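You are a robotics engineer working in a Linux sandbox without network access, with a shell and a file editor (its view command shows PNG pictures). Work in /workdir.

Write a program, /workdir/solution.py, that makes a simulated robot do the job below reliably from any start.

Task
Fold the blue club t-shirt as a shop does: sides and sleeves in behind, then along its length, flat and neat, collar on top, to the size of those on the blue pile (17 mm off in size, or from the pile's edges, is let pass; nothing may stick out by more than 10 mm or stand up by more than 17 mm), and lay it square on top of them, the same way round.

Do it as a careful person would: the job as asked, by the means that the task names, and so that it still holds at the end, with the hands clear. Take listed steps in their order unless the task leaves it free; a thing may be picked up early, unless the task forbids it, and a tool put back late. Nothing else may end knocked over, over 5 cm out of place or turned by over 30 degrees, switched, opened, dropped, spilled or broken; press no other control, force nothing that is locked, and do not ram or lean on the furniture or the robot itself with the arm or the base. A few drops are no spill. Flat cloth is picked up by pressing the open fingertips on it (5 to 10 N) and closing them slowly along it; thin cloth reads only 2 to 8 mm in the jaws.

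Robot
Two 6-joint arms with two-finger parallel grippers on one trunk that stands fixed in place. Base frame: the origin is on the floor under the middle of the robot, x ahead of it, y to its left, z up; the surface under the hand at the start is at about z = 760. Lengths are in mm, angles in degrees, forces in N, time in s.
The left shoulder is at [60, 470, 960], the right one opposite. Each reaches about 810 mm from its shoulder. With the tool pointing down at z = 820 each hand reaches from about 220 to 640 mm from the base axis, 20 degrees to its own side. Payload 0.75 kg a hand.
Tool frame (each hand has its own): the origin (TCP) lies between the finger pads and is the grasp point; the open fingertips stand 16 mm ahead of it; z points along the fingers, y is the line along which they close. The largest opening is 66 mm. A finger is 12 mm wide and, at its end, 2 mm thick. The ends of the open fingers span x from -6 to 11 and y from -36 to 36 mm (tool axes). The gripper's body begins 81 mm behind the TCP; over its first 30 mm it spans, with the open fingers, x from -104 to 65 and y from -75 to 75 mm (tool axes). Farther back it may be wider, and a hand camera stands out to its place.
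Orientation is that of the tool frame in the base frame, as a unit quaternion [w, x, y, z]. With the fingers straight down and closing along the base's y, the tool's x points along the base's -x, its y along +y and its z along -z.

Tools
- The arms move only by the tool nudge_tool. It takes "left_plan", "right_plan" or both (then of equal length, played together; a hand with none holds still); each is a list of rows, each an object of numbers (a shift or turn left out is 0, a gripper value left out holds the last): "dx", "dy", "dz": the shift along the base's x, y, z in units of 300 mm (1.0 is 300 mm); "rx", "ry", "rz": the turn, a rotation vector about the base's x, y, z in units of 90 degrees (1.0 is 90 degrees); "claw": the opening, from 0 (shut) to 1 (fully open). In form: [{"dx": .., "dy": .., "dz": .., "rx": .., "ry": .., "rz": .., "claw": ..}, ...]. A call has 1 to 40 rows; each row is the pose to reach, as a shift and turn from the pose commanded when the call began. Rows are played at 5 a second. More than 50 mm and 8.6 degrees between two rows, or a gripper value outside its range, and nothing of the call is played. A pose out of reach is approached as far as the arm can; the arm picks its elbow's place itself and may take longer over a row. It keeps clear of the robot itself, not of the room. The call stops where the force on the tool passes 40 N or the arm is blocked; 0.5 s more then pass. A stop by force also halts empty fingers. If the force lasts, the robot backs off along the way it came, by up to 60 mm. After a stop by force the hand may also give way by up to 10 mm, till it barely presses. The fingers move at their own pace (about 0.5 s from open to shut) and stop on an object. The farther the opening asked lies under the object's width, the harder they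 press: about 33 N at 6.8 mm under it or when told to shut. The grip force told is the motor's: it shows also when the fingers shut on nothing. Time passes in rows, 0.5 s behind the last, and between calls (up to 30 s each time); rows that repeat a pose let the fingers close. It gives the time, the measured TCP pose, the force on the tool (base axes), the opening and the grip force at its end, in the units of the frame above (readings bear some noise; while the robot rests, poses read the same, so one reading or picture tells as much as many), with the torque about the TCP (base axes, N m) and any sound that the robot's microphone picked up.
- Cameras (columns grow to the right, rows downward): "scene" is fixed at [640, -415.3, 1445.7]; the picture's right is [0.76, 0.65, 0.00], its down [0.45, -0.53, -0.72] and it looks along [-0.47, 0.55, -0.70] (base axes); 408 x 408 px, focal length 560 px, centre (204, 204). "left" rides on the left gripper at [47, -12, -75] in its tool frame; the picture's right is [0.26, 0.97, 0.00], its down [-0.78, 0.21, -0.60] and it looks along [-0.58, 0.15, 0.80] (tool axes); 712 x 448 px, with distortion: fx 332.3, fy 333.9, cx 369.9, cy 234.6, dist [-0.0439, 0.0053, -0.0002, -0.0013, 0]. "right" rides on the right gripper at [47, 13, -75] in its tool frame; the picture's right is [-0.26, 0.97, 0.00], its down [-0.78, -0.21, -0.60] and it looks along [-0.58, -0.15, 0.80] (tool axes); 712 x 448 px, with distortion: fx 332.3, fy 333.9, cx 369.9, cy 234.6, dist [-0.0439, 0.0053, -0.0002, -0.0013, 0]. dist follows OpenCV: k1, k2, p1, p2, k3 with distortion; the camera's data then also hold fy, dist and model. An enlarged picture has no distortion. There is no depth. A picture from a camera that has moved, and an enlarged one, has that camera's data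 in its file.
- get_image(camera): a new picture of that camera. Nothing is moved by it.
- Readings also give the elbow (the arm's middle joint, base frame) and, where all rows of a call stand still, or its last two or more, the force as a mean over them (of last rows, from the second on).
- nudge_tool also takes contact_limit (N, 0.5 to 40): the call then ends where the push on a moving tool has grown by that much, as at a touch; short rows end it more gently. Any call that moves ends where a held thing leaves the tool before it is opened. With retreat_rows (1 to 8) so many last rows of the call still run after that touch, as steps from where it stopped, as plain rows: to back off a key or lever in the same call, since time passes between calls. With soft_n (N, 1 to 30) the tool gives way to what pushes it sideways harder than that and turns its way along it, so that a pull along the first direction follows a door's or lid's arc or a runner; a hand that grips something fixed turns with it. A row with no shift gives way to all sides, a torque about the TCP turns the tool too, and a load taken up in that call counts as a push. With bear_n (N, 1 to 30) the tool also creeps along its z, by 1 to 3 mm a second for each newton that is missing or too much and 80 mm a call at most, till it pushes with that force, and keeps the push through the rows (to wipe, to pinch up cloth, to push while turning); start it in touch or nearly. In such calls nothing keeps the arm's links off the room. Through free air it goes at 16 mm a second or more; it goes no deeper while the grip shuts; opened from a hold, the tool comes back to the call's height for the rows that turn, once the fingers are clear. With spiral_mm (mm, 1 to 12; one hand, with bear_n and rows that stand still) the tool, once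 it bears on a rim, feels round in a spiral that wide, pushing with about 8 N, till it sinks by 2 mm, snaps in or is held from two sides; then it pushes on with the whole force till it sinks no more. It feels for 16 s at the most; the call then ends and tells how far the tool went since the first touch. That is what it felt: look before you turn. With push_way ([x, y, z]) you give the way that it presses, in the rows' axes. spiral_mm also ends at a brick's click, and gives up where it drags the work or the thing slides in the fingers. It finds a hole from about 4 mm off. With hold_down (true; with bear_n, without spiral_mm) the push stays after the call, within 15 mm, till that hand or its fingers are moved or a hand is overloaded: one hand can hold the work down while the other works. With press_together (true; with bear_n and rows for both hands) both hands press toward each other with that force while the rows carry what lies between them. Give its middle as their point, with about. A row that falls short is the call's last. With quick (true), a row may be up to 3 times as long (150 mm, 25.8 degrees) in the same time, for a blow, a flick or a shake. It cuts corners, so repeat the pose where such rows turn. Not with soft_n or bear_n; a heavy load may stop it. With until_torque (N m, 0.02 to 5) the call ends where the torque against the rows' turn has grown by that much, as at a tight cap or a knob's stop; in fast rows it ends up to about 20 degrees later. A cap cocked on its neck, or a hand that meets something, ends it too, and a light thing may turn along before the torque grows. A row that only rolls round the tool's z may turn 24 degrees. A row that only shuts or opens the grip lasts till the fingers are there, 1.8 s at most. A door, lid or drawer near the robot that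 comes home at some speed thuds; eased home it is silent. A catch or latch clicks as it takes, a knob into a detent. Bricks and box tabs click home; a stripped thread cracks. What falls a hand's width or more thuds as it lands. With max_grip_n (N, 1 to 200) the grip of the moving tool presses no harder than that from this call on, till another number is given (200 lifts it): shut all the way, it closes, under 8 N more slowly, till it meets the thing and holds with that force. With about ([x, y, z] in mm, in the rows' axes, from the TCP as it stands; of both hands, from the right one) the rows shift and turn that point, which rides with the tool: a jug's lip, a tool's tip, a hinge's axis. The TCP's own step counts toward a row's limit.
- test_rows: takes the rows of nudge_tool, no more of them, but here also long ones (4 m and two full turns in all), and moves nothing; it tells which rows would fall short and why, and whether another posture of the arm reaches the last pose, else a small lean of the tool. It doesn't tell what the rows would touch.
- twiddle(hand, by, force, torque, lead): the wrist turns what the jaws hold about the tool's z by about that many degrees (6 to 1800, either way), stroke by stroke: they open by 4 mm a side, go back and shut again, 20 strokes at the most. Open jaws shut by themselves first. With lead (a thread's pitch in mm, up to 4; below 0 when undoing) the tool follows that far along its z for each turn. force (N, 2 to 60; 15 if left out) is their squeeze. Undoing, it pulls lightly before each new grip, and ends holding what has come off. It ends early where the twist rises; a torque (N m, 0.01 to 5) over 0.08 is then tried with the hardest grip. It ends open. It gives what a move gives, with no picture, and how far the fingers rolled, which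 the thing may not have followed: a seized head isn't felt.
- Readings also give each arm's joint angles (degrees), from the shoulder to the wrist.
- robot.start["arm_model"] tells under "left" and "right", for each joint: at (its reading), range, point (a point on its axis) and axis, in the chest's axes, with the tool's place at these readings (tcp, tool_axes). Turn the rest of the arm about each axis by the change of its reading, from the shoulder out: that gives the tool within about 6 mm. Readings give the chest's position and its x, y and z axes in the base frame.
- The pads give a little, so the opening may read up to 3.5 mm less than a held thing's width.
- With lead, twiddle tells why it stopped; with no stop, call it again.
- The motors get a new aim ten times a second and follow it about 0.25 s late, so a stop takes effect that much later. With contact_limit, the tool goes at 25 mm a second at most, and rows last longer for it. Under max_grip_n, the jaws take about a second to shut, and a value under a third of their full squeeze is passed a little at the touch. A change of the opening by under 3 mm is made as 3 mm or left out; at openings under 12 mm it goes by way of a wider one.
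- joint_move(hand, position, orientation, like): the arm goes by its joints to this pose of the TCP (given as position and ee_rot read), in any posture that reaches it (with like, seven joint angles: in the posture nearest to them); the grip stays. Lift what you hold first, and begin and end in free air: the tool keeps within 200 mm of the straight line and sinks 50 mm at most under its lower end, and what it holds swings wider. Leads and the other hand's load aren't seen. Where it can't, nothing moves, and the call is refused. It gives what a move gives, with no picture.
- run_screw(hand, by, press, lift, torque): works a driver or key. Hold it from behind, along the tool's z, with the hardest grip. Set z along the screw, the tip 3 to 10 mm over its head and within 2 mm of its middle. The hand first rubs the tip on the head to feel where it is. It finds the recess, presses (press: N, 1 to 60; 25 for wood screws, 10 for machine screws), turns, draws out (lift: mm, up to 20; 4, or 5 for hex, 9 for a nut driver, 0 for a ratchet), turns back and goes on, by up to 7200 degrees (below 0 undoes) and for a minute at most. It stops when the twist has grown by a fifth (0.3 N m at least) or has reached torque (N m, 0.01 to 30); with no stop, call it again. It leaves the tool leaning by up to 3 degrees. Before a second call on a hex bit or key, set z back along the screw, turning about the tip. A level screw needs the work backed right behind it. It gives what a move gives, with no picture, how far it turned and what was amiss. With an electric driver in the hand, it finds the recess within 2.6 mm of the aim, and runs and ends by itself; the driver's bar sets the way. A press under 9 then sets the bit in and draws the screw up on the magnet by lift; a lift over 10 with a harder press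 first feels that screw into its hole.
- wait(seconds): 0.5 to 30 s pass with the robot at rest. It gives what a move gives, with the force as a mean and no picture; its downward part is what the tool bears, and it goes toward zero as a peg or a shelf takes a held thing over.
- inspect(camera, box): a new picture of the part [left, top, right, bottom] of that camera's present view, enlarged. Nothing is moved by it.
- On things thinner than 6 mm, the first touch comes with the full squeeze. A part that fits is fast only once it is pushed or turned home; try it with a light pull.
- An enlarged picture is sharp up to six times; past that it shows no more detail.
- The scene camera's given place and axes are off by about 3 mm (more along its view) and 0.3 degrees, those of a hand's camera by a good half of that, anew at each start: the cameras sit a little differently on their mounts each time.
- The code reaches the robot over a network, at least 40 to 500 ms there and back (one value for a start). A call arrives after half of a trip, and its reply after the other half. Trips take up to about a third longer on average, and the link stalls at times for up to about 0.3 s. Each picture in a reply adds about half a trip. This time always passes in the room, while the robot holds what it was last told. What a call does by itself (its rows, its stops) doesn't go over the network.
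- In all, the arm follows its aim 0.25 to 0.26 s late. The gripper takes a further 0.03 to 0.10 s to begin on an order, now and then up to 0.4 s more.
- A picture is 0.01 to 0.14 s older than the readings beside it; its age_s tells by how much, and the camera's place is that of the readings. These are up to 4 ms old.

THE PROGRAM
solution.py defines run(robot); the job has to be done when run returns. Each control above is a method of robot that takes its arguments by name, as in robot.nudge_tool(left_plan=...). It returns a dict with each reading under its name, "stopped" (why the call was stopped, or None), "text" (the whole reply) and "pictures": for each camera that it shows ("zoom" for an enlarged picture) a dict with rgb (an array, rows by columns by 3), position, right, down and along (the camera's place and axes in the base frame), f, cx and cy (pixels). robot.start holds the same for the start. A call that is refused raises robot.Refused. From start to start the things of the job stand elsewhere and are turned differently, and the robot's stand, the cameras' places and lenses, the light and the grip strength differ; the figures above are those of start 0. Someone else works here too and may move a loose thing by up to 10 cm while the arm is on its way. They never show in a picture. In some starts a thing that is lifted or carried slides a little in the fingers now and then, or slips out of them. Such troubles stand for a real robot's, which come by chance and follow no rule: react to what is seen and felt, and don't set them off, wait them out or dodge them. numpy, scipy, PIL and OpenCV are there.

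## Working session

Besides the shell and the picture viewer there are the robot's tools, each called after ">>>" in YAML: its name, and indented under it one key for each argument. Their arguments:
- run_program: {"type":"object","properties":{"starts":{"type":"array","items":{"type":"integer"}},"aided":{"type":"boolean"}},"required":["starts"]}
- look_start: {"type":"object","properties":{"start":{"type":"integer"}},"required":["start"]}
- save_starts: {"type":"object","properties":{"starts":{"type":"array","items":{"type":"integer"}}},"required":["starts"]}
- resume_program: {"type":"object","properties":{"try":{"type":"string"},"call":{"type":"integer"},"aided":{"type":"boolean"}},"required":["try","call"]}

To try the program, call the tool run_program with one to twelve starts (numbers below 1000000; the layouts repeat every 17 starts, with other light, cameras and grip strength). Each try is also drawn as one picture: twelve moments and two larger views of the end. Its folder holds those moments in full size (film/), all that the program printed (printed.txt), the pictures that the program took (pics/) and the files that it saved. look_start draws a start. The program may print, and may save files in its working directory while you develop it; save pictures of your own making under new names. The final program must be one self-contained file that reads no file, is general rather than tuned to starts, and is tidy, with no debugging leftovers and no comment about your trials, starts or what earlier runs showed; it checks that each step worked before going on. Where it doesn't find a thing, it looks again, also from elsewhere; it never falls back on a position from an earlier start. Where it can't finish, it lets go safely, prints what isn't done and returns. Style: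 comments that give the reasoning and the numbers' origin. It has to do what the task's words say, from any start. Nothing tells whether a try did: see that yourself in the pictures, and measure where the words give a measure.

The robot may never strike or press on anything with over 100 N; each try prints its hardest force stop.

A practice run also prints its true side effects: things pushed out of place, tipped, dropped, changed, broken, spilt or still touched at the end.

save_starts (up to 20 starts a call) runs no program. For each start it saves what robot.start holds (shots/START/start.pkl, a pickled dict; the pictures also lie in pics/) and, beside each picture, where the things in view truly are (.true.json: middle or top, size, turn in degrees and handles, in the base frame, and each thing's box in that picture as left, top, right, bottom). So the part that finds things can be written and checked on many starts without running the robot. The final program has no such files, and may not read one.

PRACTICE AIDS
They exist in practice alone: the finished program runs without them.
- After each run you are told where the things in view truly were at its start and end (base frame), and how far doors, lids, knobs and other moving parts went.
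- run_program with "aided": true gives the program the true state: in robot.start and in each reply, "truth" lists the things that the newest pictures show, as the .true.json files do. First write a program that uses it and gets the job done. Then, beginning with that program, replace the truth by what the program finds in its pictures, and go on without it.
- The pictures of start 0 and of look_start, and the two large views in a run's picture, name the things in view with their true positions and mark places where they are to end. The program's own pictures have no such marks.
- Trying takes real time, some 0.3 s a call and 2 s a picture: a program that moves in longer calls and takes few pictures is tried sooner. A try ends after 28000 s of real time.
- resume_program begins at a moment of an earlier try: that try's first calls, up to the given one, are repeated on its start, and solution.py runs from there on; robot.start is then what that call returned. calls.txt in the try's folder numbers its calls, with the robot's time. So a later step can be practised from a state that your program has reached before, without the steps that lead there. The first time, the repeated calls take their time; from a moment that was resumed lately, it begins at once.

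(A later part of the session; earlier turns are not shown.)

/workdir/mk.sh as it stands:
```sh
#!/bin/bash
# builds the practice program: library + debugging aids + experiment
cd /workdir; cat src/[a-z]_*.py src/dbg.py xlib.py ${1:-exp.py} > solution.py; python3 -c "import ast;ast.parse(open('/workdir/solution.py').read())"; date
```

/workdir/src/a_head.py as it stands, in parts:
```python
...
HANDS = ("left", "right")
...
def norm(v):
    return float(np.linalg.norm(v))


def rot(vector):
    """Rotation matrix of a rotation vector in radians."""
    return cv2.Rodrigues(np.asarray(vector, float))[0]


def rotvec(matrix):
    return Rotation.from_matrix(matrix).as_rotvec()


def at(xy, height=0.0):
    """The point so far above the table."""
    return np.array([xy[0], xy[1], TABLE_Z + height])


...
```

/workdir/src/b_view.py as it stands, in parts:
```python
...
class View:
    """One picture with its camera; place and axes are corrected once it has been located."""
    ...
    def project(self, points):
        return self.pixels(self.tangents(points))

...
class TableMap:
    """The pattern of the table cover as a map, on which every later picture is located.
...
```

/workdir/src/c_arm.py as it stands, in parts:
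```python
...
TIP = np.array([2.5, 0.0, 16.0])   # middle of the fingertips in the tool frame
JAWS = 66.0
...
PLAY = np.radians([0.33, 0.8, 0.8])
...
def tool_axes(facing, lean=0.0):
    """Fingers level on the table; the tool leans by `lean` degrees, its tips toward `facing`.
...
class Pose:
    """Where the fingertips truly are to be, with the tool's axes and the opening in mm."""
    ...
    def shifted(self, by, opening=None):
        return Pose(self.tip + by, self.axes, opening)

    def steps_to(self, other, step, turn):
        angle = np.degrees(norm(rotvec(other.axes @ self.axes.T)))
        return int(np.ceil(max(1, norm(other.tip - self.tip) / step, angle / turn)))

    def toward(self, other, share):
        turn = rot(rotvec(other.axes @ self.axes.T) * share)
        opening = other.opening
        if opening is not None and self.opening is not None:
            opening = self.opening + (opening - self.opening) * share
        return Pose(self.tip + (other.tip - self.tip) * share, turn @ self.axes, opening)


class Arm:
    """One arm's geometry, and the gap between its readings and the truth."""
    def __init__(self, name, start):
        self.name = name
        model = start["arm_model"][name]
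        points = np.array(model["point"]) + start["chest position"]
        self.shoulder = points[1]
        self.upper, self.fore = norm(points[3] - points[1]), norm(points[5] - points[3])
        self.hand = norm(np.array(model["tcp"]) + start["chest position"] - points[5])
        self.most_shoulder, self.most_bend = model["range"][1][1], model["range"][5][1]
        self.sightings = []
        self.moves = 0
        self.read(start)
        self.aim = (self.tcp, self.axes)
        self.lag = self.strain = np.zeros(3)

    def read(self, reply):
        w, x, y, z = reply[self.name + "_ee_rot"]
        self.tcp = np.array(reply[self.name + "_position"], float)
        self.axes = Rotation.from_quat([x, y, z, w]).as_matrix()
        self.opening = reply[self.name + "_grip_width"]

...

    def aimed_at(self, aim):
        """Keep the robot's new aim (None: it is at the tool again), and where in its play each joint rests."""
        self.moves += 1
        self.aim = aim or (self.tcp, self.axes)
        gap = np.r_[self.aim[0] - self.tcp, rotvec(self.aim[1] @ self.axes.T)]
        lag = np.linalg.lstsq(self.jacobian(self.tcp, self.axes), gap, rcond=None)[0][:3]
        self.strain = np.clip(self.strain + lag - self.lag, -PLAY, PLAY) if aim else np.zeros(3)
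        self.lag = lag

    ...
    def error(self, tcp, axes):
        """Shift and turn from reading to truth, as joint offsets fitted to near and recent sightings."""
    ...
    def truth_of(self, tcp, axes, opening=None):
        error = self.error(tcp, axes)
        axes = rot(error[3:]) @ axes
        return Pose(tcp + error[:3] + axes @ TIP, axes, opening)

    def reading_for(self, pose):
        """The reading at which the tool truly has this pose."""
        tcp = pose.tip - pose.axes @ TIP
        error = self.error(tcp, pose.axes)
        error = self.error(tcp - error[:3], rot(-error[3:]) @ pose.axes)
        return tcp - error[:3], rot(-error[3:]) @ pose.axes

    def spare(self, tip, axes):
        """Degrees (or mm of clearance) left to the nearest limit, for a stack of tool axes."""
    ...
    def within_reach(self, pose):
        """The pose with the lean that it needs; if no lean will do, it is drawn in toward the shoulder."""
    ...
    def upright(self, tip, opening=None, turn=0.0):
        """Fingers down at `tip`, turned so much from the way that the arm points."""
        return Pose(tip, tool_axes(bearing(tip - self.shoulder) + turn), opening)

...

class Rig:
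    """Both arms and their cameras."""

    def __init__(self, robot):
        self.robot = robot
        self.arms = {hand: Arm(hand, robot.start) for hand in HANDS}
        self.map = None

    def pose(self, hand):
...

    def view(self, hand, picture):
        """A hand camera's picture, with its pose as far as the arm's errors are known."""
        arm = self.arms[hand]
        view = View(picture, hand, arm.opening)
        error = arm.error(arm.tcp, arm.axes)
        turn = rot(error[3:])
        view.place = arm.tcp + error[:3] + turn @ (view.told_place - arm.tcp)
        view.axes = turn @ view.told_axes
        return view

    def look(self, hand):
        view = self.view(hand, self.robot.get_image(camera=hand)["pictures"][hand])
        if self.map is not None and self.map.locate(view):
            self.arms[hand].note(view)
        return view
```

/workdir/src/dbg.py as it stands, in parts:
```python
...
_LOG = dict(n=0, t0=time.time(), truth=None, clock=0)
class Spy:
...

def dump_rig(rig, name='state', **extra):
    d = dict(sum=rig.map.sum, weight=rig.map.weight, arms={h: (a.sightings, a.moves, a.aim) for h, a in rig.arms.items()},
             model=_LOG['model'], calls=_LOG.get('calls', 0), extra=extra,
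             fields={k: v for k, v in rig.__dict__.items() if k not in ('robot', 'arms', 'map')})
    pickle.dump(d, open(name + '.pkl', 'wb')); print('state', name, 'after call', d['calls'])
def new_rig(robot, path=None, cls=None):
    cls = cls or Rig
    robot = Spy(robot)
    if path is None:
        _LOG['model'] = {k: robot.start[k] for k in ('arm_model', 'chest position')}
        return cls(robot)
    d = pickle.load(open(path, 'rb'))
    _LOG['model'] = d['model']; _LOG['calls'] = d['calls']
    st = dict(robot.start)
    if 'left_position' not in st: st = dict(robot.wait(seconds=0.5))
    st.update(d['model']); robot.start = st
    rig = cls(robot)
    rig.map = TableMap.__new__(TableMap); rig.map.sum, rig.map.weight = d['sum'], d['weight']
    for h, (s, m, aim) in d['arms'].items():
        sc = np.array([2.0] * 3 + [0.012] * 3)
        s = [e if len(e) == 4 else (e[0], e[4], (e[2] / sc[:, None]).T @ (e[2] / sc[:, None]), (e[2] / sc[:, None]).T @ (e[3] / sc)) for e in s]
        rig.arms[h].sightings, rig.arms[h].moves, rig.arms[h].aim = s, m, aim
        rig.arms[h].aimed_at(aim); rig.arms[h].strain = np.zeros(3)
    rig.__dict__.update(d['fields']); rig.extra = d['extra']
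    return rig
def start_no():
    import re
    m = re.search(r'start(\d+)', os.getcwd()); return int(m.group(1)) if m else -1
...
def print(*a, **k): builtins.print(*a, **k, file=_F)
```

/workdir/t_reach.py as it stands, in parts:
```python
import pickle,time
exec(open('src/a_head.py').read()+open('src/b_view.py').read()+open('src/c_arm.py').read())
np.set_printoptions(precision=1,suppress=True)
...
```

```bash
cd /workdir && cut -c1-240 runs/019_start12/log.txt | grep '#' | head -50; python3 - <<'E'
import pickle
s=pickle.load(open('shots/0/start.pkl','rb'))
print(s.keys()); print(s['arm_model']['left'])
E
```

```text
   #137 t=279.0 real=8 n=5  l:[275.1, 55.2, 806.0] w=2.9 F=[1.8, -2.4, 2.9] r:[242.8, -265.3, 835.3] w=2.4 F=[1.3, 0.6, 3.7] 
   #138 t=280.9 real=7 n=4  l:[271.9, 60.4, 878.6] w=29.8 F=[-1.1, 0.8, -5.0] r:[239.4, -269.2, 914.8] w=30.2 F=[-0.3, -0.9, -3.8] 
   #139 t=283.0 real=5 n=6  l:[339.1, 95.5, 1100.5] w=65.8 F=[-10.0, 12.8, -8.0] r:[335.6, -309.7, 1091.9] w=66.0 F=[-6.5, -4.0, -4.1] 
   #142 t=288.7 real=2 n=11  l:[332.4, 50.3, 839.0] w=65.8 F=[1.6, -2.1, 1.9] r:[338.4, -330.9, 834.7] w=66.0 F=[1.3, 1.5, 3.7] 
   #145 t=291.3 real=1 n=1  l:[332.3, 50.1, 812.3] w=29.8 F=[1.9, -1.6, 2.7] r:[338.8, -330.2, 808.9] w=30.0 F=[1.6, 1.7, 2.1] 
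   #146 t=292.6 real=1 n=2  l:[324.9, 51.9, 793.9] w=29.8 F=[-0.3, 1.6, 1.4] r:[338.3, -330.3, 797.0] w=30.0 F=[-6.1, -4.2, 1.2] 
   #147 t=293.9 real=3 n=2  l:[323.3, 54.8, 776.6] w=29.5 F=[-6.2, 10.9, 8.1] r:[338.2, -328.2, 779.6] w=30.0 F=[-5.8, -5.4, 4.3] 
   #150 t=300.9 real=24 n=1  l:[325.2, 52.7, 776.5] w=2.6 F=[-2.1, 5.2, 5.3] r:[339.8, -326.2, 779.1] w=2.4 F=[-2.5, -2.8, 2.9] 
   #153 t=305.8 real=14 n=14  l:[466.3, 57.9, 945.5] w=2.6 F=[-14.2, 14.3, -3.9] r:[478.9, -324.9, 941.5] w=2.4 F=[-9.7, -1.6, -1.6] 
   #155 t=310.4 real=13 n=15  l:[318.4, 56.7, 782.1] w=2.6 F=[7.4, -9.9, -4.0] r:[330.2, -331.4, 786.4] w=2.4 F=[7.0, 2.1, -4.1] 
   #156 t=311.7 real=4 n=2  l:[310.7, 58.1, 793.9] w=2.6 F=[6.5, -10.4, -3.3] r:[325.7, -328.0, 787.7] w=2.4 F=[6.4, 2.0, -5.0] 
   #159 t=315.1 real=6 n=4  l:[310.2, 57.6, 880.0] w=29.8 F=[-0.4, 1.5, -4.8] r:[319.7, -330.9, 874.4] w=30.2 F=[-0.8, 0.0, -5.0] 
   #160 t=318.3 real=1 n=11  l:[339.8, 95.4, 1099.6] w=65.8 F=[-10.1, 13.2, -8.1] r:[335.9, -310.5, 1093.1] w=66.0 F=[-7.2, -3.8, -5.2] 
   #163 t=323.9 real=2 n=11  l:[496.5, 65.3, 829.4] w=65.8 F=[-14.6, 13.1, 0.3] r:[507.1, -326.7, 825.1] w=66.0 F=[-10.7, -3.1, 2.0] 
   #166 t=327.7 real=1 n=1  l:[500.3, 64.3, 805.4] w=29.8 F=[5.3, -4.5, 2.7] r:[512.3, -324.5, 799.5] w=30.0 F=[-3.3, -0.4, 3.1] 
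   #167 t=329.1 real=2 n=2  l:[498.7, 65.5, 792.6] w=29.8 F=[-16.1, 12.8, 1.3] r:[511.8, -320.4, 789.5] w=30.0 F=[-10.6, -2.7, 0.8] 
   #168 t=330.4 real=3 n=2  l:[499.6, 65.5, 776.9] w=29.3 F=[-14.4, 15.3, 4.6] r:[513.8, -320.0, 778.2] w=28.8 F=[-14.1, -3.9, 12.3] 
   #171 t=337.5 real=25 n=1  l:[501.0, 65.0, 776.8] w=2.6 F=[-0.1, 1.2, 3.4] r:[518.3, -319.7, 778.3] w=3.4 F=[-5.3, -0.9, 8.2] 
   #174 t=342.2 real=14 n=13  l:[369.6, 57.1, 938.4] w=2.6 F=[10.3, -13.6, 1.0] r:[381.0, -325.5, 941.7] w=3.4 F=[9.1, 3.1, 0.1] 
   #176 t=346.6 real=16 n=14  l:[499.7, 63.0, 786.6] w=2.6 F=[-15.2, 12.8, 1.5] r:[513.6, -322.8, 785.0] w=3.4 F=[-10.9, -2.5, 2.7] 
   #177 t=347.9 real=6 n=2  r:[519.9, -318.4, 788.0] w=3.4 F=[-9.0, -3.8, 1.5] 
   #180 t=351.2 real=7 n=4  l:[500.7, 64.8, 861.4] w=29.5 F=[7.8, -7.2, -2.2] r:[519.2, -316.8, 865.9] w=30.2 F=[-0.2, -0.3, -4.5] 
   #181 t=354.5 real=2 n=11  l:[342.8, 96.0, 1089.6] w=65.5 F=[-0.4, 2.9, -5.1] r:[338.7, -310.6, 1088.2] w=66.0 F=[0.5, -1.0, -5.8] 
dict_keys(['stopped', 'text', 'clock', 'left_position', 'left_ee_rot', 'left_ft_force', 'left_ft_torque', 'left_grip_width', 'left_gripper_force', 'left_joint angles', 'left_elbow', 'right_position', 'right_ee_rot', 'right_ft_force', 'right_ft_torque', 'right_grip_width', 'right_gripper_force', 'right_joint angles', 'right_elbow', 'chest position', 'chest axes', 'pictures', 'arm_model'])
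{'at': [52.15, 18.06, 0.0, 70.23, 0.0, 92.95, 51.89], 'range': [[-175.0, 175.0], [-104.0, 70.0], [0.0, 0.0], [2.0, 178.0], [-175.0, 175.0], [-105.0, 126.0], [-175.0, 175.0]], 'point': [[60.0, 470.0, -48.0], [60.0, 470.0, 0.0], [60.0, 470.0, 0.0], [151.8, 351.9, 266.8], [274.5, 194.0, 272.7], [335.8, 115.1, 275.7], [334.4, 116.9, 171.0]], 'axis': [[0.0, 0.0, -1.0], [0.7897, 0.6136, 0.0], [0.0, 0.0, 0.0], [0.7897, 0.6136, 0.0], [-0.6133, 0.7893, -0.0299], [0.7897, 0.6136, 0.0], [0.0133, -0.017, 0.9998]], 'slides': [False, False, False, False, False, False, False], 'tcp': [333.2, 118.5, 76.0], 'tool_axes': [[-0.9999, 0.0037, 0.0125], [0.004, 0.9998, 0.017], [-0.0125, 0.017, -0.9998]]}
```

```bash
cd /workdir
cat > t_survey.py <<'E'
import pickle,sys
src=''.join(open('src/'+f).read() for f in ('a_head.py','b_view.py','c_arm.py')); exec(src)
st=pickle.load(open('shots/0/start.pkl','rb'))
arms={h:Arm(h,st) for h in HANDS}
V={h:View(st['pictures'][h],h,66) for h in HANDS}
rel={h:(arms[h].axes.T@(V[h].place-arms[h].tcp),arms[h].axes.T@V[h].axes) for h in HANDS}
def cover(h,p,pts):
    x,y,z,f,l=p; P=Pose([x,y,760+z],tool_axes(f,l)); 
    sp=arms[h].spare(P.tip,P.axes[None])[0]
    v=V[h]; v.place=P.tip-P.axes@TIP+P.axes@rel[h][0]; v.axes=P.axes@rel[h][1]
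    uv=v.project(pts); ok=(uv[:,0]>0)&(uv[:,0]<711)&(uv[:,1]>0)&(uv[:,1]<447)
    m=np.zeros(len(pts)); i=uv[ok].astype(int); m[ok]=np.minimum(D[h][i[:,1],i[:,0]]/25,1)
    off=pts-v.place; tan=np.linalg.norm(off[:,:2],axis=1)/(v.place[2]-760)
    return m*np.clip(1.25-0.5*tan,0,1),sp
D={h:cv2.distanceTransform(np.pad(V[h].clear,1),cv2.DIST_L2,3)[1:-1,1:-1] for h in HANDS}
def opt(region,n,seed):
    x0,x1,y0,y1=region
    pts=np.array([[x,y,760.] for x in np.arange(x0,x1+1,25) for y in np.arange(y0,y1+1,25)])
    rng=np.random.default_rng(seed)
    def score(X):
        c=np.zeros(len(pts)); pen=0
        for k in range(n):
            for j,h in enumerate(HANDS):
                m,sp=cover(h,X[k,j],pts); c=np.maximum(c,m); pen+=max(0,2-sp)*0.02+max(0,X[k,j,2]-450)*0.01+max(0,260-X[k,j,0])*0.01
            pen+=max(0,330-(X[k,0,1]-X[k,1,1]))*0.002
        if n>1: pen+=(np.abs(X[1]-X[0])/[200,200,200,40,40]).max()*0.01
        return np.sqrt(c).mean()-pen,c
    X=np.array([[[400,(y0+y1)/2+200,400,rng.uniform(-100,0),0],[400,(y0+y1)/2-200,400,rng.uniform(0,100),0]]]*n,float)
    b,c=score(X)
    for it in range(2500):
        Y=X+rng.normal(size=X.shape)*[25,25,15,8,4]*(rng.random(X.shape)<0.3)*(1.5-it/2000)
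        s,cc=score(Y)
        if s>b: X,b,c=Y,s,cc
    print(region,n,round(b,3),'unseen',round((c<0.2).mean(),3),X.round().astype(int).tolist())
for seed in range(3): opt((230,700,-500,160),1,seed)
for seed in range(3): opt((230,720,-520,180),2,seed)
for seed in range(3): opt((230,740,-600,620),2,seed)
E
time python3 t_survey.py
```

```text
(230, 700, -500, 160) 1 0.958 unseen 0.0 [[[357, 190, 431, -59, 9], [333, -442, 435, 105, -7]]]
(230, 700, -500, 160) 1 0.959 unseen 0.0 [[[389, 152, 393, -63, 11], [330, -382, 434, 112, -18]]]
(230, 700, -500, 160) 1 0.946 unseen 0.0 [[[299, 192, 440, -91, 7], [303, -416, 404, 36, -6]]]
(230, 720, -520, 180) 2 0.968 unseen 0.0 [[[375, 139, 352, -76, 3], [389, -282, 434, 40, 5]], [[282, 137, 418, -40, 4], [310, -364, 378, 1, -13]]]
(230, 720, -520, 180) 2 0.978 unseen 0.0 [[[408, 211, 328, -65, -10], [462, -273, 420, 154, -22]], [[334, 128, 371, -69, 1], [346, -491, 443, 110, -7]]]
(230, 720, -520, 180) 2 0.975 unseen 0.0 [[[284, 124, 339, -114, -18], [421, -275, 417, 37, 6]], [[375, 185, 417, -85, 11], [282, -385, 397, 9, -7]]]
(230, 740, -600, 620) 2 0.955 unseen 0.0 [[[307, 209, 440, -33, 5], [381, -216, 356, 13, -7]], [[266, 315, 412, -14, -4], [374, -338, 371, -11, -12]]]
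(230, 740, -600, 620) 2 0.95 unseen 0.0 [[[369, 354, 407, -62, -4], [338, -486, 450, 105, -14]], [[265, 320, 418, -22, -3], [332, -252, 425, 82, 2]]]
(230, 740, -600, 620) 2 0.958 unseen 0.001 [[[372, 500, 417, -78, -16], [269, -193, 402, 12, -4]], [[306, 358, 401, -94, -17], [405, -330, 441, -16, 8]]]
real	0m44.246s
user	0m43.861s
sys	0m0.473s
```

```bash
cd /workdir && sed -n '/^def run/,$p' runs/015_start0/solution.py; ls runs/015_start0; grep -v '^   #' runs/015_start0/log.txt | cut -c1-200 | head -70
```

```text
def run(robot):
    rig=new_rig(robot); rng=np.random.default_rng(1); out=[]
    for k in range(14):
        T={h:at((rng.uniform(330,640),SIDE[h]*rng.uniform(130,420)),rng.uniform(130,260)) for h in HANDS}
        moves=[{h:U(rig,h,T[h]) for h in HANDS}]
        for j in range(5):
            if j: 
                d=rng.normal(0,[5,12,3,8][j-1],3); moves=[{h:rig.aimed(h).shifted(d) for h in HANDS}]
            rig.go(moves[0],stay=(k%2)*3)
            for h,a in rig.arms.items():
                J=a.jacobian(a.tcp,a.axes)
                lag=np.linalg.solve(J,np.r_[a.aim[0]-a.tcp,rotvec(a.aim[1]@a.axes.T)])
                out.append((h,k,j,a.tcp,a.axes,a.aim,lag))
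    pickle.dump(out,open('lag.pkl','wb'))
calls.txt
film
film.png
lag.pkl
log.txt
pics
printed.txt
solution.py
```

```bash
cd /workdir && cat > t_lag.py <<'E'
import pickle,sys
src=''.join(open('src/'+f).read() for f in ('a_head.py','b_view.py','c_arm.py')); exec(src)
np.set_printoptions(precision=2,suppress=True,linewidth=170)
st=pickle.load(open('shots/0/start.pkl','rb'))
arms={h:Arm(h,st) for h in HANDS}
for s in (0,5,12):
    L=pickle.load(open(f'runs/015_start{s}/lag.pkl','rb'))
    for h in HANDS:
        rows=[e for e in L if e[0]==h]; a=arms[h]; out=[]
        for p,e in zip(rows,rows[1:]):
            if e[2]!=0: continue
            def q(tcp,ax):
                w=tcp-ax[:,2]*a.hand-a.shoulder; sp=norm(w); r=norm(w[:2])
                c=(a.upper**2-a.fore**2+sp**2)/(2*sp*a.upper); up=np.arctan2(r,w[2])-np.arccos(min(c,1))
                el=np.arccos(np.clip((sp**2-a.upper**2-a.fore**2)/(2*a.upper*a.fore),-1,1))
                return np.degrees([np.arctan2(w[1],w[0]),up,el]),r
            q0,_=q(p[3],p[4]); q1,r=q(e[3],e[4])
            out.append(np.r_[q1-q0,r,np.degrees(e[6])])
        out=np.array(out)
        print(s,h)
        for j in range(3):
            pos=out[out[:,j]>3]; neg=out[out[:,j]<-3]
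            print('  joint',j,'+',pos[:,4+j],'-',neg[:,4+j])
        print('  wrist',out[:,7:].mean(0),out[:,7:].std(0))
E
python3 t_lag.py
```

```text
0 left
  joint 0 + [-0.38 -0.8  -0.13 -0.71 -0.51] - [-0.57 -0.62 -0.92 -0.66 -0.63]
  joint 1 + [ 0.7   0.82  0.63  0.37  0.14 -0.52] - [ 0.13 -0.7  -0.25 -0.51 -1.06 -0.41]
  joint 2 + [ 1.38  0.08  0.72 -0.01 -0.86] - [-0.72 -0.88 -0.61 -1.12 -0.42  0.99]
  wrist [ 1.16 -0.58 -0.63] [0.07 0.37 0.27]
0 right
  joint 0 + [0.62 0.38 0.52 0.63 0.41 0.26 0.48 0.66] - [ 0.21 -0.02  0.14  0.35  0.14]
  joint 1 + [ 0.48  1.02 -0.14 -0.27  0.22] - [-0.96 -1.65 -0.35 -0.76 -0.53 -0.39]
  joint 2 + [ 0.37  1.06 -0.43  0.51  0.4 ] - [-1.23 -2.85 -1.06 -0.25 -0.41 -0.81 -1.18]
  wrist [-0.79 -0.11  0.39] [0.09 0.47 0.4 ]
5 left
  joint 0 + [-0.22 -0.   -0.07  0.11 -0.16] - [-0.54 -0.53 -0.46 -0.68 -0.24]
  joint 1 + [ 0.21  0.99  0.64 -0.43  0.83 -0.13] - [ 0.1  -0.83 -0.78 -0.9  -0.59 -0.46]
  joint 2 + [ 0.77  0.   -0.22 -0.75 -0.69] - [-1.49 -1.97 -1.54 -0.25 -3.23 -0.72]
  wrist [ 0.46  0.42 -0.31] [0.09 0.44 0.26]
5 right
  joint 0 + [0.69 0.46 0.79 0.64 0.55 0.35 0.72 0.9 ] - [0.76 0.57 0.37 0.61 0.38]
  joint 1 + [ 0.6   0.16  0.32 -0.62 -1.09 -0.13] - [-1.1  -1.29 -0.25 -0.06  0.12  0.12]
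  joint 2 + [1.87 1.5  0.67 0.6  0.9 ] - [-0.28  0.01  0.82  1.78  2.18  0.75 -0.25]
  wrist [-1.33 -1.44  0.64] [0.1  0.33 0.48]
12 left
  joint 0 + [-0.34 -0.86 -0.18 -0.16 -0.33] - [-0.81 -0.63 -0.86 -0.82 -0.49]
  joint 1 + [ 0.58  1.04  0.79  0.37  0.44 -0.63] - [-0.11 -0.07 -0.08 -1.02 -0.92 -1.05]
  joint 2 + [ 0.87  0.39  0.65  1.3  -0.25] - [-0.05 -1.24 -0.76 -0.83 -1.54  0.54]
  wrist [ 1.16 -0.54 -0.7 ] [0.1  0.32 0.3 ]
12 right
  joint 0 + [0.87 0.38 0.55 0.33 0.51 0.47 0.85 0.78] - [0.43 0.16 0.34 0.06 0.29]
  joint 1 + [ 0.48  0.    0.14  0.29 -0.81 -0.58] - [-0.96 -1.19 -0.76 -0.91 -0.45 -0.23]
  joint 2 + [ 0.71  0.   -0.23  0.64 -0.26] - [-0.95 -1.02 -0.35 -1.16  0.49  0.41 -0.88]
  wrist [-1.15 -0.47  0.54] [0.1  0.46 0.46]
```

```bash
cd /workdir && grep -h '#' runs/*/log.txt | grep -E '\] [A-Za-z]' | sed 's/.*F=\[[^]]*\] //' | sort | uniq -c | sort -rn | cut -c1-330 | head -20; tail -12 runs/017_start6/printed.txt; sed -n '/^def run/,$p' runs/017_start6/solution.py; grep -n 'def push' -A32 runs/017_start6/solution.py | tail -45
```

```text
    611 
      1 left hand out of reach, approached as far as the arm can: row 8 (row 8: the arm is stretched; short by 24.0 mm and 6.0 degrees)
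      1 left hand out of reach, approached as far as the arm can: row 8 (row 8: the arm can't take that pose from this posture; short by 15.0 mm and 3.0 degrees)
      1 left hand out of reach, approached as far as the arm can: row 2 (row 2: the arm is stretched; short by 18.0 mm and 0.0 degrees)
      1 left hand out of reach, approached as far as the arm can: row 2 (row 2: joint 2 at its end (1 is at the shoulder); short by 3.0 mm and 0.0 degrees)
      1 left hand out of reach, approached as far as the arm can: row 2 (row 2: joint 2 at its end (1 is at the shoulder); short by 0.0 mm and 0.0 degrees)
      1 left hand out of reach, approached as far as the arm can: row 19 (row 19: the arm is stretched; short by 22.0 mm and 3.0 degrees)
      1 left hand out of reach, approached as far as the arm can: row 11 (row 11: joint 5 at its end (1 is at the shoulder); short by 29.0 mm and 4.0 degrees)
      1 left hand out of reach, approached as far as the arm can: row 1 (row 1: the arm can't take that pose from this posture; short by 39.0 mm and 8.0 degrees)
      1 left hand out of reach, approached as far as the arm can: row 1 (row 1: the arm can't take that pose from this posture; short by 30.0 mm and 6.0 degrees)
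      1 left hand out of reach, approached as far as the arm can: row 1 (row 1: the arm can't take that pose from this posture; short by 27.0 mm and 3.0 degrees)
      1 left hand out of reach, approached as far as the arm can: row 1 (row 1: the arm can't take that pose from this posture; short by 26.0 mm and 6.0 degrees)
      1 left hand out of reach, approached as far as the arm can: row 1 (row 1: the arm can't take that pose from this posture; short by 12.0 mm and 2.0 degrees)
def run(robot):
    rig=new_rig(robot); setup(rig); L=rig.arms['left']
    def see():
        p=rig.pose('left').tip
        c=pile_truth()[0][0] if pile_truth() else np.array([480,330])
        rig.go({'left':[U(rig,'left',[p[0],p[1],max(p[2],900)],66),Pose(at(c+[20,0],280),tool_axes(-10,-6),66)]}); rig.look('left'); T=pile_truth(); print('pile',T); return T[0]
    c,a,_,_=see()
    for side,dist,steer,lean in ((1,100,0,0),(-1,100,0,15),(1,90,-20,10),(-1,90,20,15)):
        u=heading(a); v=across(u)*side; f=bearing(-v)
        def P(c,a,gap,h): return L.leaned(Pose(at(c+across(heading(a))*side*(95+gap),h),tool_axes(a-90*side,lean),66))[0]
        rig.go({'left':[P(c,a,35,110),P(c,a,35,12)]}); rig.settle({'left':P(c,a,35,10).tip})
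        path=[P(c,a,6,10)]; cc=c.copy(); aa=a
        for k in range(10):
            aa+=steer/10; cc=cc-across(heading(aa))*side*dist/10; path.append(P(cc,aa,6,10))
        rig.go({'left':path},step=10); rig.robot.get_image(camera='left'); print('wanted',cc,aa,'hand off',rig.pose('left').tip-path[-1].tip)
        rig.go({'left':[P(cc,aa,30,12),P(cc,aa,35,110)]})
        c,a,_,_=see()
395:    def push_for(self, shift):
396-        """The change of aim (shift, turn) that truly moves the fingertips by `shift`, play included."""
397-        jacobian = self.jacobian(self.tcp, self.axes)[:, :3]
398-        levers = jacobian[:3] + np.cross(jacobian[3:].T, self.axes @ TIP).T
399-        turns = np.linalg.solve(levers.T @ levers + 30.0 ** 2 * np.eye(3), levers.T @ shift)
400-        moving = np.abs(turns) * np.linalg.norm(levers, axis=0) > 0.7
401-        turns = (turns + PLAY * np.sign(turns) - self.strain) * moving
402-        return levers @ turns, rot(jacobian[3:] @ turns)
403-
404-    def note(self, view):
405-        """Learn from a located picture how far the tool is from its reading."""
406-        turn = view.axes @ view.told_axes.T
407-        shift = view.place + turn @ (self.tcp - view.told_place) - self.tcp
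408-        scale = np.array([2.0] * 3 + [0.012] * 3)   # how well a picture tells it (mm, radians)
409-        rows = self.jacobian(self.tcp, self.axes) / scale[:, None]
410-        self.sightings.append((self.tcp, self.moves, rows.T @ rows, rows.T @ (np.r_[shift, rotvec(turn)] / scale)))
411-
412-    def error(self, tcp, axes):
413-        """Shift and turn from reading to truth, as joint offsets fitted to near and recent sightings."""
414-        if not self.sightings:
415-            return np.zeros(6)
416-        places, moves, normals, sides = map(np.array, zip(*self.sightings[-40:]))
417-        weights = (0.5 + np.linalg.norm(places - tcp, axis=1) / 100 + 0.3 * np.minimum(self.moves - moves, 3)) ** -2
418-        offsets = np.linalg.solve(np.eye(6) / 0.04 ** 2 + np.tensordot(weights, normals, 1), weights @ sides)
419-        return self.jacobian(tcp, axes) @ offsets
420-
421-    def truth_of(self, tcp, axes, opening=None):
422-        error = self.error(tcp, axes)
423-        axes = rot(error[3:]) @ axes
424-        return Pose(tcp + error[:3] + axes @ TIP, axes, opening)
425-
426-    def reading_for(self, pose):
427-        """The reading at which the tool truly has this pose."""
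```

```bash
cd /workdir && grep -B1 -A1 'out of reach' runs/*/log.txt | cut -c1-250 | tail -44
```

```text
runs/010_start12/log.txt-UNREACHABLE left [ 720.   19. 1150.]
runs/010_start12/log.txt:   #84 t=163.5 real=9 n=28  l:[673.4, 15.7, 1202.2] w=2.4 F=[-13.6, -5.7, 6.1] r:[712.2, -285.5, 1194.4] w=3.6 F=[-16.9, -2.0, -7.8] left hand out of reach, approached as far as the arm can: row 8 (row 8: the arm is stretched
runs/010_start12/log.txt:   #85 t=167.3 real=11 n=4  l:[681.6, 27.8, 1213.5] w=40.3 F=[-1.5, -0.4, -1.4] r:[716.4, -298.8, 1226.6] w=39.6 F=[-16.2, -4.0, -9.0] left hand out of reach, approached as far as the arm can: row 2 (row 2: the arm is stretch
runs/010_start12/log.txt-   #86 t=171.5 real=3 n=15  l:[303.2, 125.0, 1156.9] w=66.0 F=[0.4, 1.8, 1.6] r:[313.2, -339.3, 1157.3] w=65.5 F=[7.6, 2.6, 5.2] 
--
runs/010_start12/log.txt-UNREACHABLE left [669.9 -40.1 760. ]
runs/010_start12/log.txt:   #93 t=188.9 real=2 n=14  l:[526.2, 40.5, 949.3] w=66.0 F=[-1.1, -0.1, 2.2] r:[597.6, -236.9, 963.8] w=65.5 F=[2.0, 1.4, 4.8] left hand out of reach, approached as far as the arm can: row 8 (row 8: the arm can't take that p
runs/010_start12/log.txt:   #96 t=194.0 real=1 n=7  l:[526.3, 39.3, 945.9] w=43.9 F=[-1.0, 0.4, 3.7] r:[617.5, -234.5, 937.8] w=43.7 F=[2.7, 2.0, 3.3] left hand out of reach, approached as far as the arm can: row 1 (row 1: the arm can't take that pos
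runs/010_start12/log.txt:   #97 t=195.4 real=1 n=17  l:[526.2, 38.4, 940.6] w=43.9 F=[-3.5, 5.4, 3.0] r:[622.6, -232.6, 926.0] w=43.7 F=[-4.1, -1.8, 1.9] left hand out of reach, approached as far as the arm can: row 1 (row 1: the arm can't take that 
runs/010_start12/log.txt-low {'left': array([-132.9,   74.7,  176. ]), 'right': array([-119.9,  -15.7,  151.2])}
runs/010_start12/log.txt:   #98 t=196.5 real=0 n=8 {'bear_n': 4} l:[526.6, 38.5, 940.9] w=43.9 F=[-2.0, 2.2, 2.7] r:[640.1, -233.3, 895.5] w=43.7 F=[-13.2, -5.0, -0.5] left hand out of reach, approached as far as the arm can: row 1 (row 1: the arm ca
runs/010_start12/log.txt-pressed {'left': array([-132.5,   74.9,  176.1]), 'right': array([-101.8,  -15.7,  121. ])}
--
runs/010_start12/log.txt-UNREACHABLE left [729.9 -34.4 900. ]
runs/010_start12/log.txt:   #104 t=201.6 real=1 n=17  l:[527.1, 37.4, 938.2] w=0.0 F=[-4.9, 7.0, 4.5] r:[652.0, -232.8, 896.9] w=0.0 F=[-12.5, -4.0, 0.8] left hand out of reach, approached as far as the arm can: row 1 (row 1: the arm can't take that 
runs/010_start12/log.txt-(array([[ 665.,  -41.,  832.],
--
runs/010_start12/log.txt-UNREACHABLE left [680.  -34.4 785. ]
runs/010_start12/log.txt:   #106 t=203.5 real=1 n=33  l:[528.0, 37.5, 938.5] w=0.0 F=[-0.2, 0.2, -0.1] r:[630.1, -237.2, 914.6] w=0.0 F=[14.6, 6.0, -0.7] left hand out of reach, approached as far as the arm can: row 1 (row 1: the arm can't take that 
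runs/010_start12/log.txt-   #107 t=205.6 real=1 n=4  l:[528.9, 36.6, 1014.9] w=40.1 F=[-0.7, 0.2, -5.4] r:[629.8, -235.0, 1000.2] w=40.1 F=[-0.7, 0.0, -4.7] 
--
runs/011_start12/log.txt-   #85 t=168.7 real=9 n=4  l:[635.0, 37.6, 879.7] w=40.3 F=[-0.5, 0.2, -4.8] r:[656.1, -284.2, 881.1] w=40.3 F=[-10.9, -2.8, -0.9] 
runs/011_start12/log.txt:   #86 t=171.9 real=2 n=11  l:[336.2, 112.7, 1152.7] w=66.0 F=[-7.2, 11.7, -10.0] r:[323.9, -341.9, 1141.8] w=66.0 F=[5.7, 0.9, 2.8] left hand out of reach, approached as far as the arm can: row 11 (row 11: joint 5 at its end
runs/011_start12/log.txt-   #89 t=178.8 real=1 n=4  l:[400.4, 128.9, 1106.7] w=66.0 F=[11.6, -13.6, 8.0] r:[427.0, -265.5, 1112.5] w=66.0 F=[-9.8, -6.6, -8.1] 
--
runs/011_start12/log.txt-   #95 t=193.2 real=3 n=1  l:[643.7, 38.6, 774.2] w=43.9 F=[-14.4, 10.1, 4.7] r:[375.9, 31.7, 793.5] w=43.9 F=[-0.2, -0.1, 2.9] 
runs/011_start12/log.txt:   #96 t=194.5 real=4 n=2  l:[652.4, 33.3, 774.0] w=44.2 F=[-16.7, 13.5, 4.9] r:[375.0, 34.5, 780.9] w=43.9 F=[-10.1, -17.8, 6.1] left hand out of reach, approached as far as the arm can: row 2 (row 2: joint 2 at its end (1 i
runs/011_start12/log.txt-low {'left': array([-2.2, -0.3,  8.5]), 'right': array([ 2.4, -5.8,  4.9])}
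runs/011_start12/log.txt:   #97 t=196.1 real=5 n=3 {'bear_n': 4} l:[652.7, 33.2, 774.0] w=44.2 F=[-15.5, 12.2, 5.4] r:[375.0, 34.8, 780.8] w=43.7 F=[-8.4, -17.3, 6.6] left hand out of reach, approached as far as the arm can: row 2 (row 2: joint 2 at 
runs/011_start12/log.txt-pressed {'left': array([-1.9, -0.5,  8.4]), 'right': array([ 2. , -5.3,  4.8])}
--
runs/014_start12/log.txt-       [ 434., -354.,  762.]]), {'name': 'blue club t-shirt', 'centre': [428.0, -224.0, 774.0], 'corners': [[342.0, -129.0, 778.0], [345.0, -339.0, 769.0], [513.0, -342.0, 765.0], [523.0, -136.0, 780.0]], 'top_z': 817.0, 'own
runs/014_start12/log.txt:   #200 t=381.2 real=3 n=25  l:[553.5, 214.0, 1115.9] w=0.0 F=[-6.4, 3.0, -2.5] left hand out of reach, approached as far as the arm can: row 19 (row 19: the arm is stretched; short by 22.0 mm and 3.0 degrees)
runs/014_start12/log.txt-   #201 t=384.5 real=2 n=11  r:[375.8, -117.1, 1004.4] w=66.0 F=[-6.0, -4.3, 0.1] 
```

```bash
cd /workdir && cp src/c_arm.py old_c_arm2.py && python3 - <<'E'
s=open('src/c_arm.py').read()
s=s.replace('''        self.aim = (self.tcp, self.axes)
        self.lag = self.strain = np.zeros(3)
''','''        self.aim = Pose(self.tcp, self.axes)   # the robot's aim, as a reading
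        self.strain = np.zeros(3)              # where in its play each big joint rests
        self.offset = np.zeros(6)              # the usual gap from reading to aim, play apart
        self.rest = np.zeros(6)                # that gap after the last move
''')
a=s.index('    def aimed_at(self, aim):'); b=s.index('    def note(self, view):')
s=s[:a]+'''    def aims_for(self, readings, offset):
        """Aims that bring the tool to these readings: each joint is led on by its play."""
        aims, last = [], self.tcp - self.axes[:, 2] * self.hand
        for pose in readings:
            jacobian = self.jacobian(pose.tip, pose.axes)[:, :3]
            wrist = pose.tip - pose.axes[:, 2] * self.hand
            levers = jacobian[:3] + np.cross(jacobian[3:].T, wrist - pose.tip).T
            turns = np.linalg.solve(levers.T @ levers + 10.0 ** 2 * np.eye(3), levers.T @ (wrist - last))
            moving = np.abs(turns) * np.linalg.norm(levers, axis=0) > 0.7
            self.strain = np.where(moving, PLAY * np.sign(turns), self.strain)
            lead = jacobian @ self.strain + offset
            aims.append(Pose(pose.tip + lead[:3], rot(lead[3:]) @ pose.axes, pose.opening))
            last = wrist
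        return aims

    def arrived(self, aim, offset, trust):
        """Learn from where a move has ended. Without an aim, the robot has put its own back at the tool."""
        self.moves += 1
        self.aim = aim or Pose(self.tcp, self.axes)
        jacobian = self.jacobian(self.tcp, self.axes)
        gap = np.r_[self.aim.tip - self.tcp, rotvec(self.aim.axes @ self.axes.T)]
        if aim is None:
            offset = self.offset = np.zeros(6)
        usual = gap - jacobian[:, :3] @ self.strain
        self.offset = self.offset + trust * (usual - self.offset) * (aim is not None)
        self.strain = np.clip(np.linalg.lstsq(jacobian, gap - offset, rcond=None)[0][:3], -PLAY, PLAY)
        self.rest = gap - jacobian[:, :3] @ self.strain

'''+s[b:]
a=s.index('class Rig:'); b=s.index('    def view(self, hand, picture):')
s=s[:a]+'''class Trouble(Exception):
    """A step has not worked; what lies on the table has to be looked at afresh."""


class Rig:
    """Both arms and their cameras."""

    def __init__(self, robot):
        self.robot = robot
        self.arms = {hand: Arm(hand, robot.start) for hand in HANDS}
        self.map = None

    def pose(self, hand):
        """Where the hand truly is."""
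        arm = self.arms[hand]
        return arm.truth_of(arm.tcp, arm.axes, arm.opening)

    def send(self, rows, **options):
        """One call of the arms' tool; the rows are aims, for each hand."""
        arguments = {}
        for hand in rows[0]:
            start = self.arms[hand].aim
            arguments[hand + "_plan"] = plan = []
            for pose in (row[hand] for row in rows):
                values = np.r_[(pose.tip - start.tip) / 300, rotvec(pose.axes @ start.axes.T) / (np.pi / 2)]
                plan.append(dict(zip(("dx", "dy", "dz", "rx", "ry", "rz"), map(float, values))))
                if pose.opening is not None:
                    plan[-1]["claw"] = float(np.clip(pose.opening / JAWS, 0, 1))
        reply = self.robot.nudge_tool(**arguments, **options)
        for arm in self.arms.values():
            arm.read(reply)
        return reply

    def play(self, plans, fine=False, **options):
        """Play rows of true poses, as many for each hand. Fine moves go on from the last one's error."""
        offsets = {hand: self.arms[hand].rest if fine else self.arms[hand].offset for hand in plans}
        aims = {}
        for hand, plan in plans.items():
            arm = self.arms[hand]
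            aims[hand] = arm.aims_for([Pose(*arm.reading_for(pose), pose.opening) for pose in plan], offsets[hand])
        rows, last = [], {hand: self.arms[hand].aim for hand in plans}
        for poses in zip(*aims.values()):   # no step may pass 50 mm or 8.6 degrees
            row = dict(zip(plans, poses))
            parts = max(last[hand].steps_to(row[hand], 49.5, 8.5) for hand in plans)
            rows += [{hand: last[hand].toward(row[hand], (i + 1) / parts) for hand in plans} for i in range(parts)]
            last = row
        for first in range(0, len(rows), 40):
            part = rows[first:first + 40]
            reply = self.send(part, **options)
            for hand in plans:
                arm, aim = self.arms[hand], Pose(part[-1][hand].tip, part[-1][hand].axes)
                lost = reply["stopped"] or norm(aim.tip - arm.tcp - arm.offset[:3]) > 40
                # Only a free arm tells its usual error; the first moves and a limit of reach tell most.
                free = arm.opening > 20 and not fine and first + 40 >= len(rows)
                trust = 1.0 if hand + " hand out of reach" in reply["text"] else max(0.25, 1 / (1.3 + arm.moves)) * free
                arm.arrived(None if lost else aim, offsets[hand], trust)
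            if reply["stopped"]:
                raise Trouble("a move was stopped: %s" % reply["stopped"])

    def go(self, paths, step=42.0, turn=7.5, stay=0, **options):
        """Lead the hands through their waypoints, in step with each other, leaning them as reach demands."""
        paths = {hand: [self.pose(hand)] + [self.arms[hand].within_reach(pose) for pose in
                                            (path if isinstance(path, list) else [path])]
                 for hand, path in paths.items()}
        plans = {hand: [] for hand in paths}
        for leg in range(len(next(iter(paths.values()))) - 1):
            count = max(path[leg].steps_to(path[leg + 1], step, turn) for path in paths.values())
            for hand, path in paths.items():
                plans[hand] += [self.arms[hand].within_reach(path[leg].toward(path[leg + 1], (i + 1) / count))
                                for i in range(count)]
        self.play({hand: plan + plan[-1:] * stay for hand, plan in plans.items()}, **options)

    def settle(self, tips, tolerance=2.0, tries=2):
        """Friction leaves the fingertips some millimetres off: move on by what is missing."""
        for _ in range(tries):
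            plans = {}
            for hand, tip in tips.items():
                now = self.pose(hand)
                if norm(tip - now.tip) > tolerance:
                    plans[hand] = [self.arms[hand].carried(now, (tip - now.tip) * share) for share in (0.6, 1.0)]
            if not plans:
                break
            self.play(plans, fine=True)

    def grip(self, hands, opening):
        """Move the fingers alone."""
        self.send([{hand: self.arms[hand].aim.shifted(0, opening) for hand in hands}])

'''+s[b:]
s=s.replace('''    def note(self, view):''','''    def carried(self, pose, shift):
        """The pose shifted a little by the big joints alone, so that the wrist's play stays out of it."""
        jacobian = self.jacobian(self.tcp, self.axes)[:, :3]
        levers = jacobian[:3] + np.cross(jacobian[3:].T, self.axes @ TIP).T
        turns = np.linalg.solve(levers.T @ levers + 30.0 ** 2 * np.eye(3), levers.T @ shift)
        return Pose(pose.tip + levers @ turns, rot(jacobian[3:] @ turns) @ pose.axes)

    def note(self, view):''')
open('src/c_arm.py','w').write(s)

s=open('src/dbg.py').read()
a=s.index('def dump_rig'); b=s.index('def start_no')
s=s[:a]+'''def dump_rig(rig, name='state', **extra):
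    d = dict(sum=rig.map.sum, weight=rig.map.weight, model=_LOG['model'], calls=_LOG.get('calls', 0), extra=extra,
             arms={h: dict(a.__dict__, aim=a.aim.__dict__) for h, a in rig.arms.items()})
    pickle.dump(d, open(name + '.pkl', 'wb')); print('state', name, 'after call', d['calls'])
def new_rig(robot, path=None):
    robot = Spy(robot)
    if path is None:
        _LOG['model'] = {k: robot.start[k] for k in ('arm_model', 'chest position')}
        return Rig(robot)
    d = pickle.load(open(path, 'rb'))
    _LOG['model'] = d['model']; _LOG['calls'] = d['calls']
    st = dict(robot.start)
    if 'left_position' not in st: st = dict(robot.wait(seconds=0.5))
    st.update(d['model']); robot.start = st
    rig = Rig(robot)
    rig.map = TableMap.__new__(TableMap); rig.map.sum, rig.map.weight = d['sum'], d['weight']
    for h, a in d['arms'].items():
        if isinstance(a, dict): rig.arms[h].__dict__.update(a); rig.arms[h].aim = Pose(**a['aim'])
        else: rig.arms[h].sightings, rig.arms[h].moves, rig.arms[h].aim = a[0], a[1], Pose(*a[2])
    rig.extra = d['extra']
    return rig
def dump_views(name, views, **extra):
    pickle.dump(([v.__dict__ for v in views], _LOG['truth'], extra), open(name + '.views', 'wb'))
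'''+s[b:]
open('src/dbg.py','w').write(s)
E
cp xlib.py old_xlib.py; cat > xlib.py <<'E'
def pile_truth():
    T=sorted([t for t in _LOG['truth'] or [] if t['name'].startswith('folded')],key=lambda t:-t['centre'][2])
    return [(np.array(t['centre'][:2]),t['yaw']+90,t['tilt'],t['centre'][2]) for t in T]
E
cat > exp.py <<'E'
def run(robot):
    rig=new_rig(robot); robot=rig.robot
    T0=robot.start['truth']
    views=[View(robot.start['pictures']['scene'],'scene')]+[rig.view(h,robot.start['pictures'][h]) for h in HANDS]
    def go(d):
        rig.go(d); print('err',{h:rig.pose(h).tip-P.tip for h,P in d.items()},{h:rig.arms[h].offset*[1,1,1,57,57,57] for h in d})
    for L,R in ((((370,170,410),-60,10),((332,-410,435),108,-12)),(((290,350,420),-15,-4),((374,-300,400),10,-8))):
        go({h:Pose(at(p[:2],p[2]),tool_axes(f,l),66) for h,(p,f,l) in zip(HANDS,(L,R))})
        views+=[rig.look(h) for h in HANDS]
    t=time.process_time(); rig.map=TableMap(views); print('map',time.process_time()-t,[v.located for v in views])
    for h,v in zip(HANDS,views[-2:]): rig.arms[h].note(v)
    dump_views('first',views,start=T0)
    c,a,_,_=pile_truth()[0]; pv=[]
    for off,f,h in (((-30,0),0,330),((0,20),-60,330)):
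        go({'left':Pose(at(c+off,h),tool_axes(f,-10),66)}); pv.append(rig.look('left')); print(pv[-1].located)
    dump_views('pile',pv)
    rng=np.random.default_rng(start_no())
    for k in range(5):
        T={h:at((rng.uniform(330,600),s*rng.uniform(200,420)),rng.uniform(130,260)) for h,s in zip(HANDS,(1,-1))}
        go({h:rig.arms[h].within_reach(rig.arms[h].upright(T[h],66)) for h in HANDS})
        rig.settle(T,1.0,1); print('   settled',{h:rig.pose(h).tip-T[h] for h in HANDS})
E
./mk.sh
```

```text
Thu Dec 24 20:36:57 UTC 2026
```

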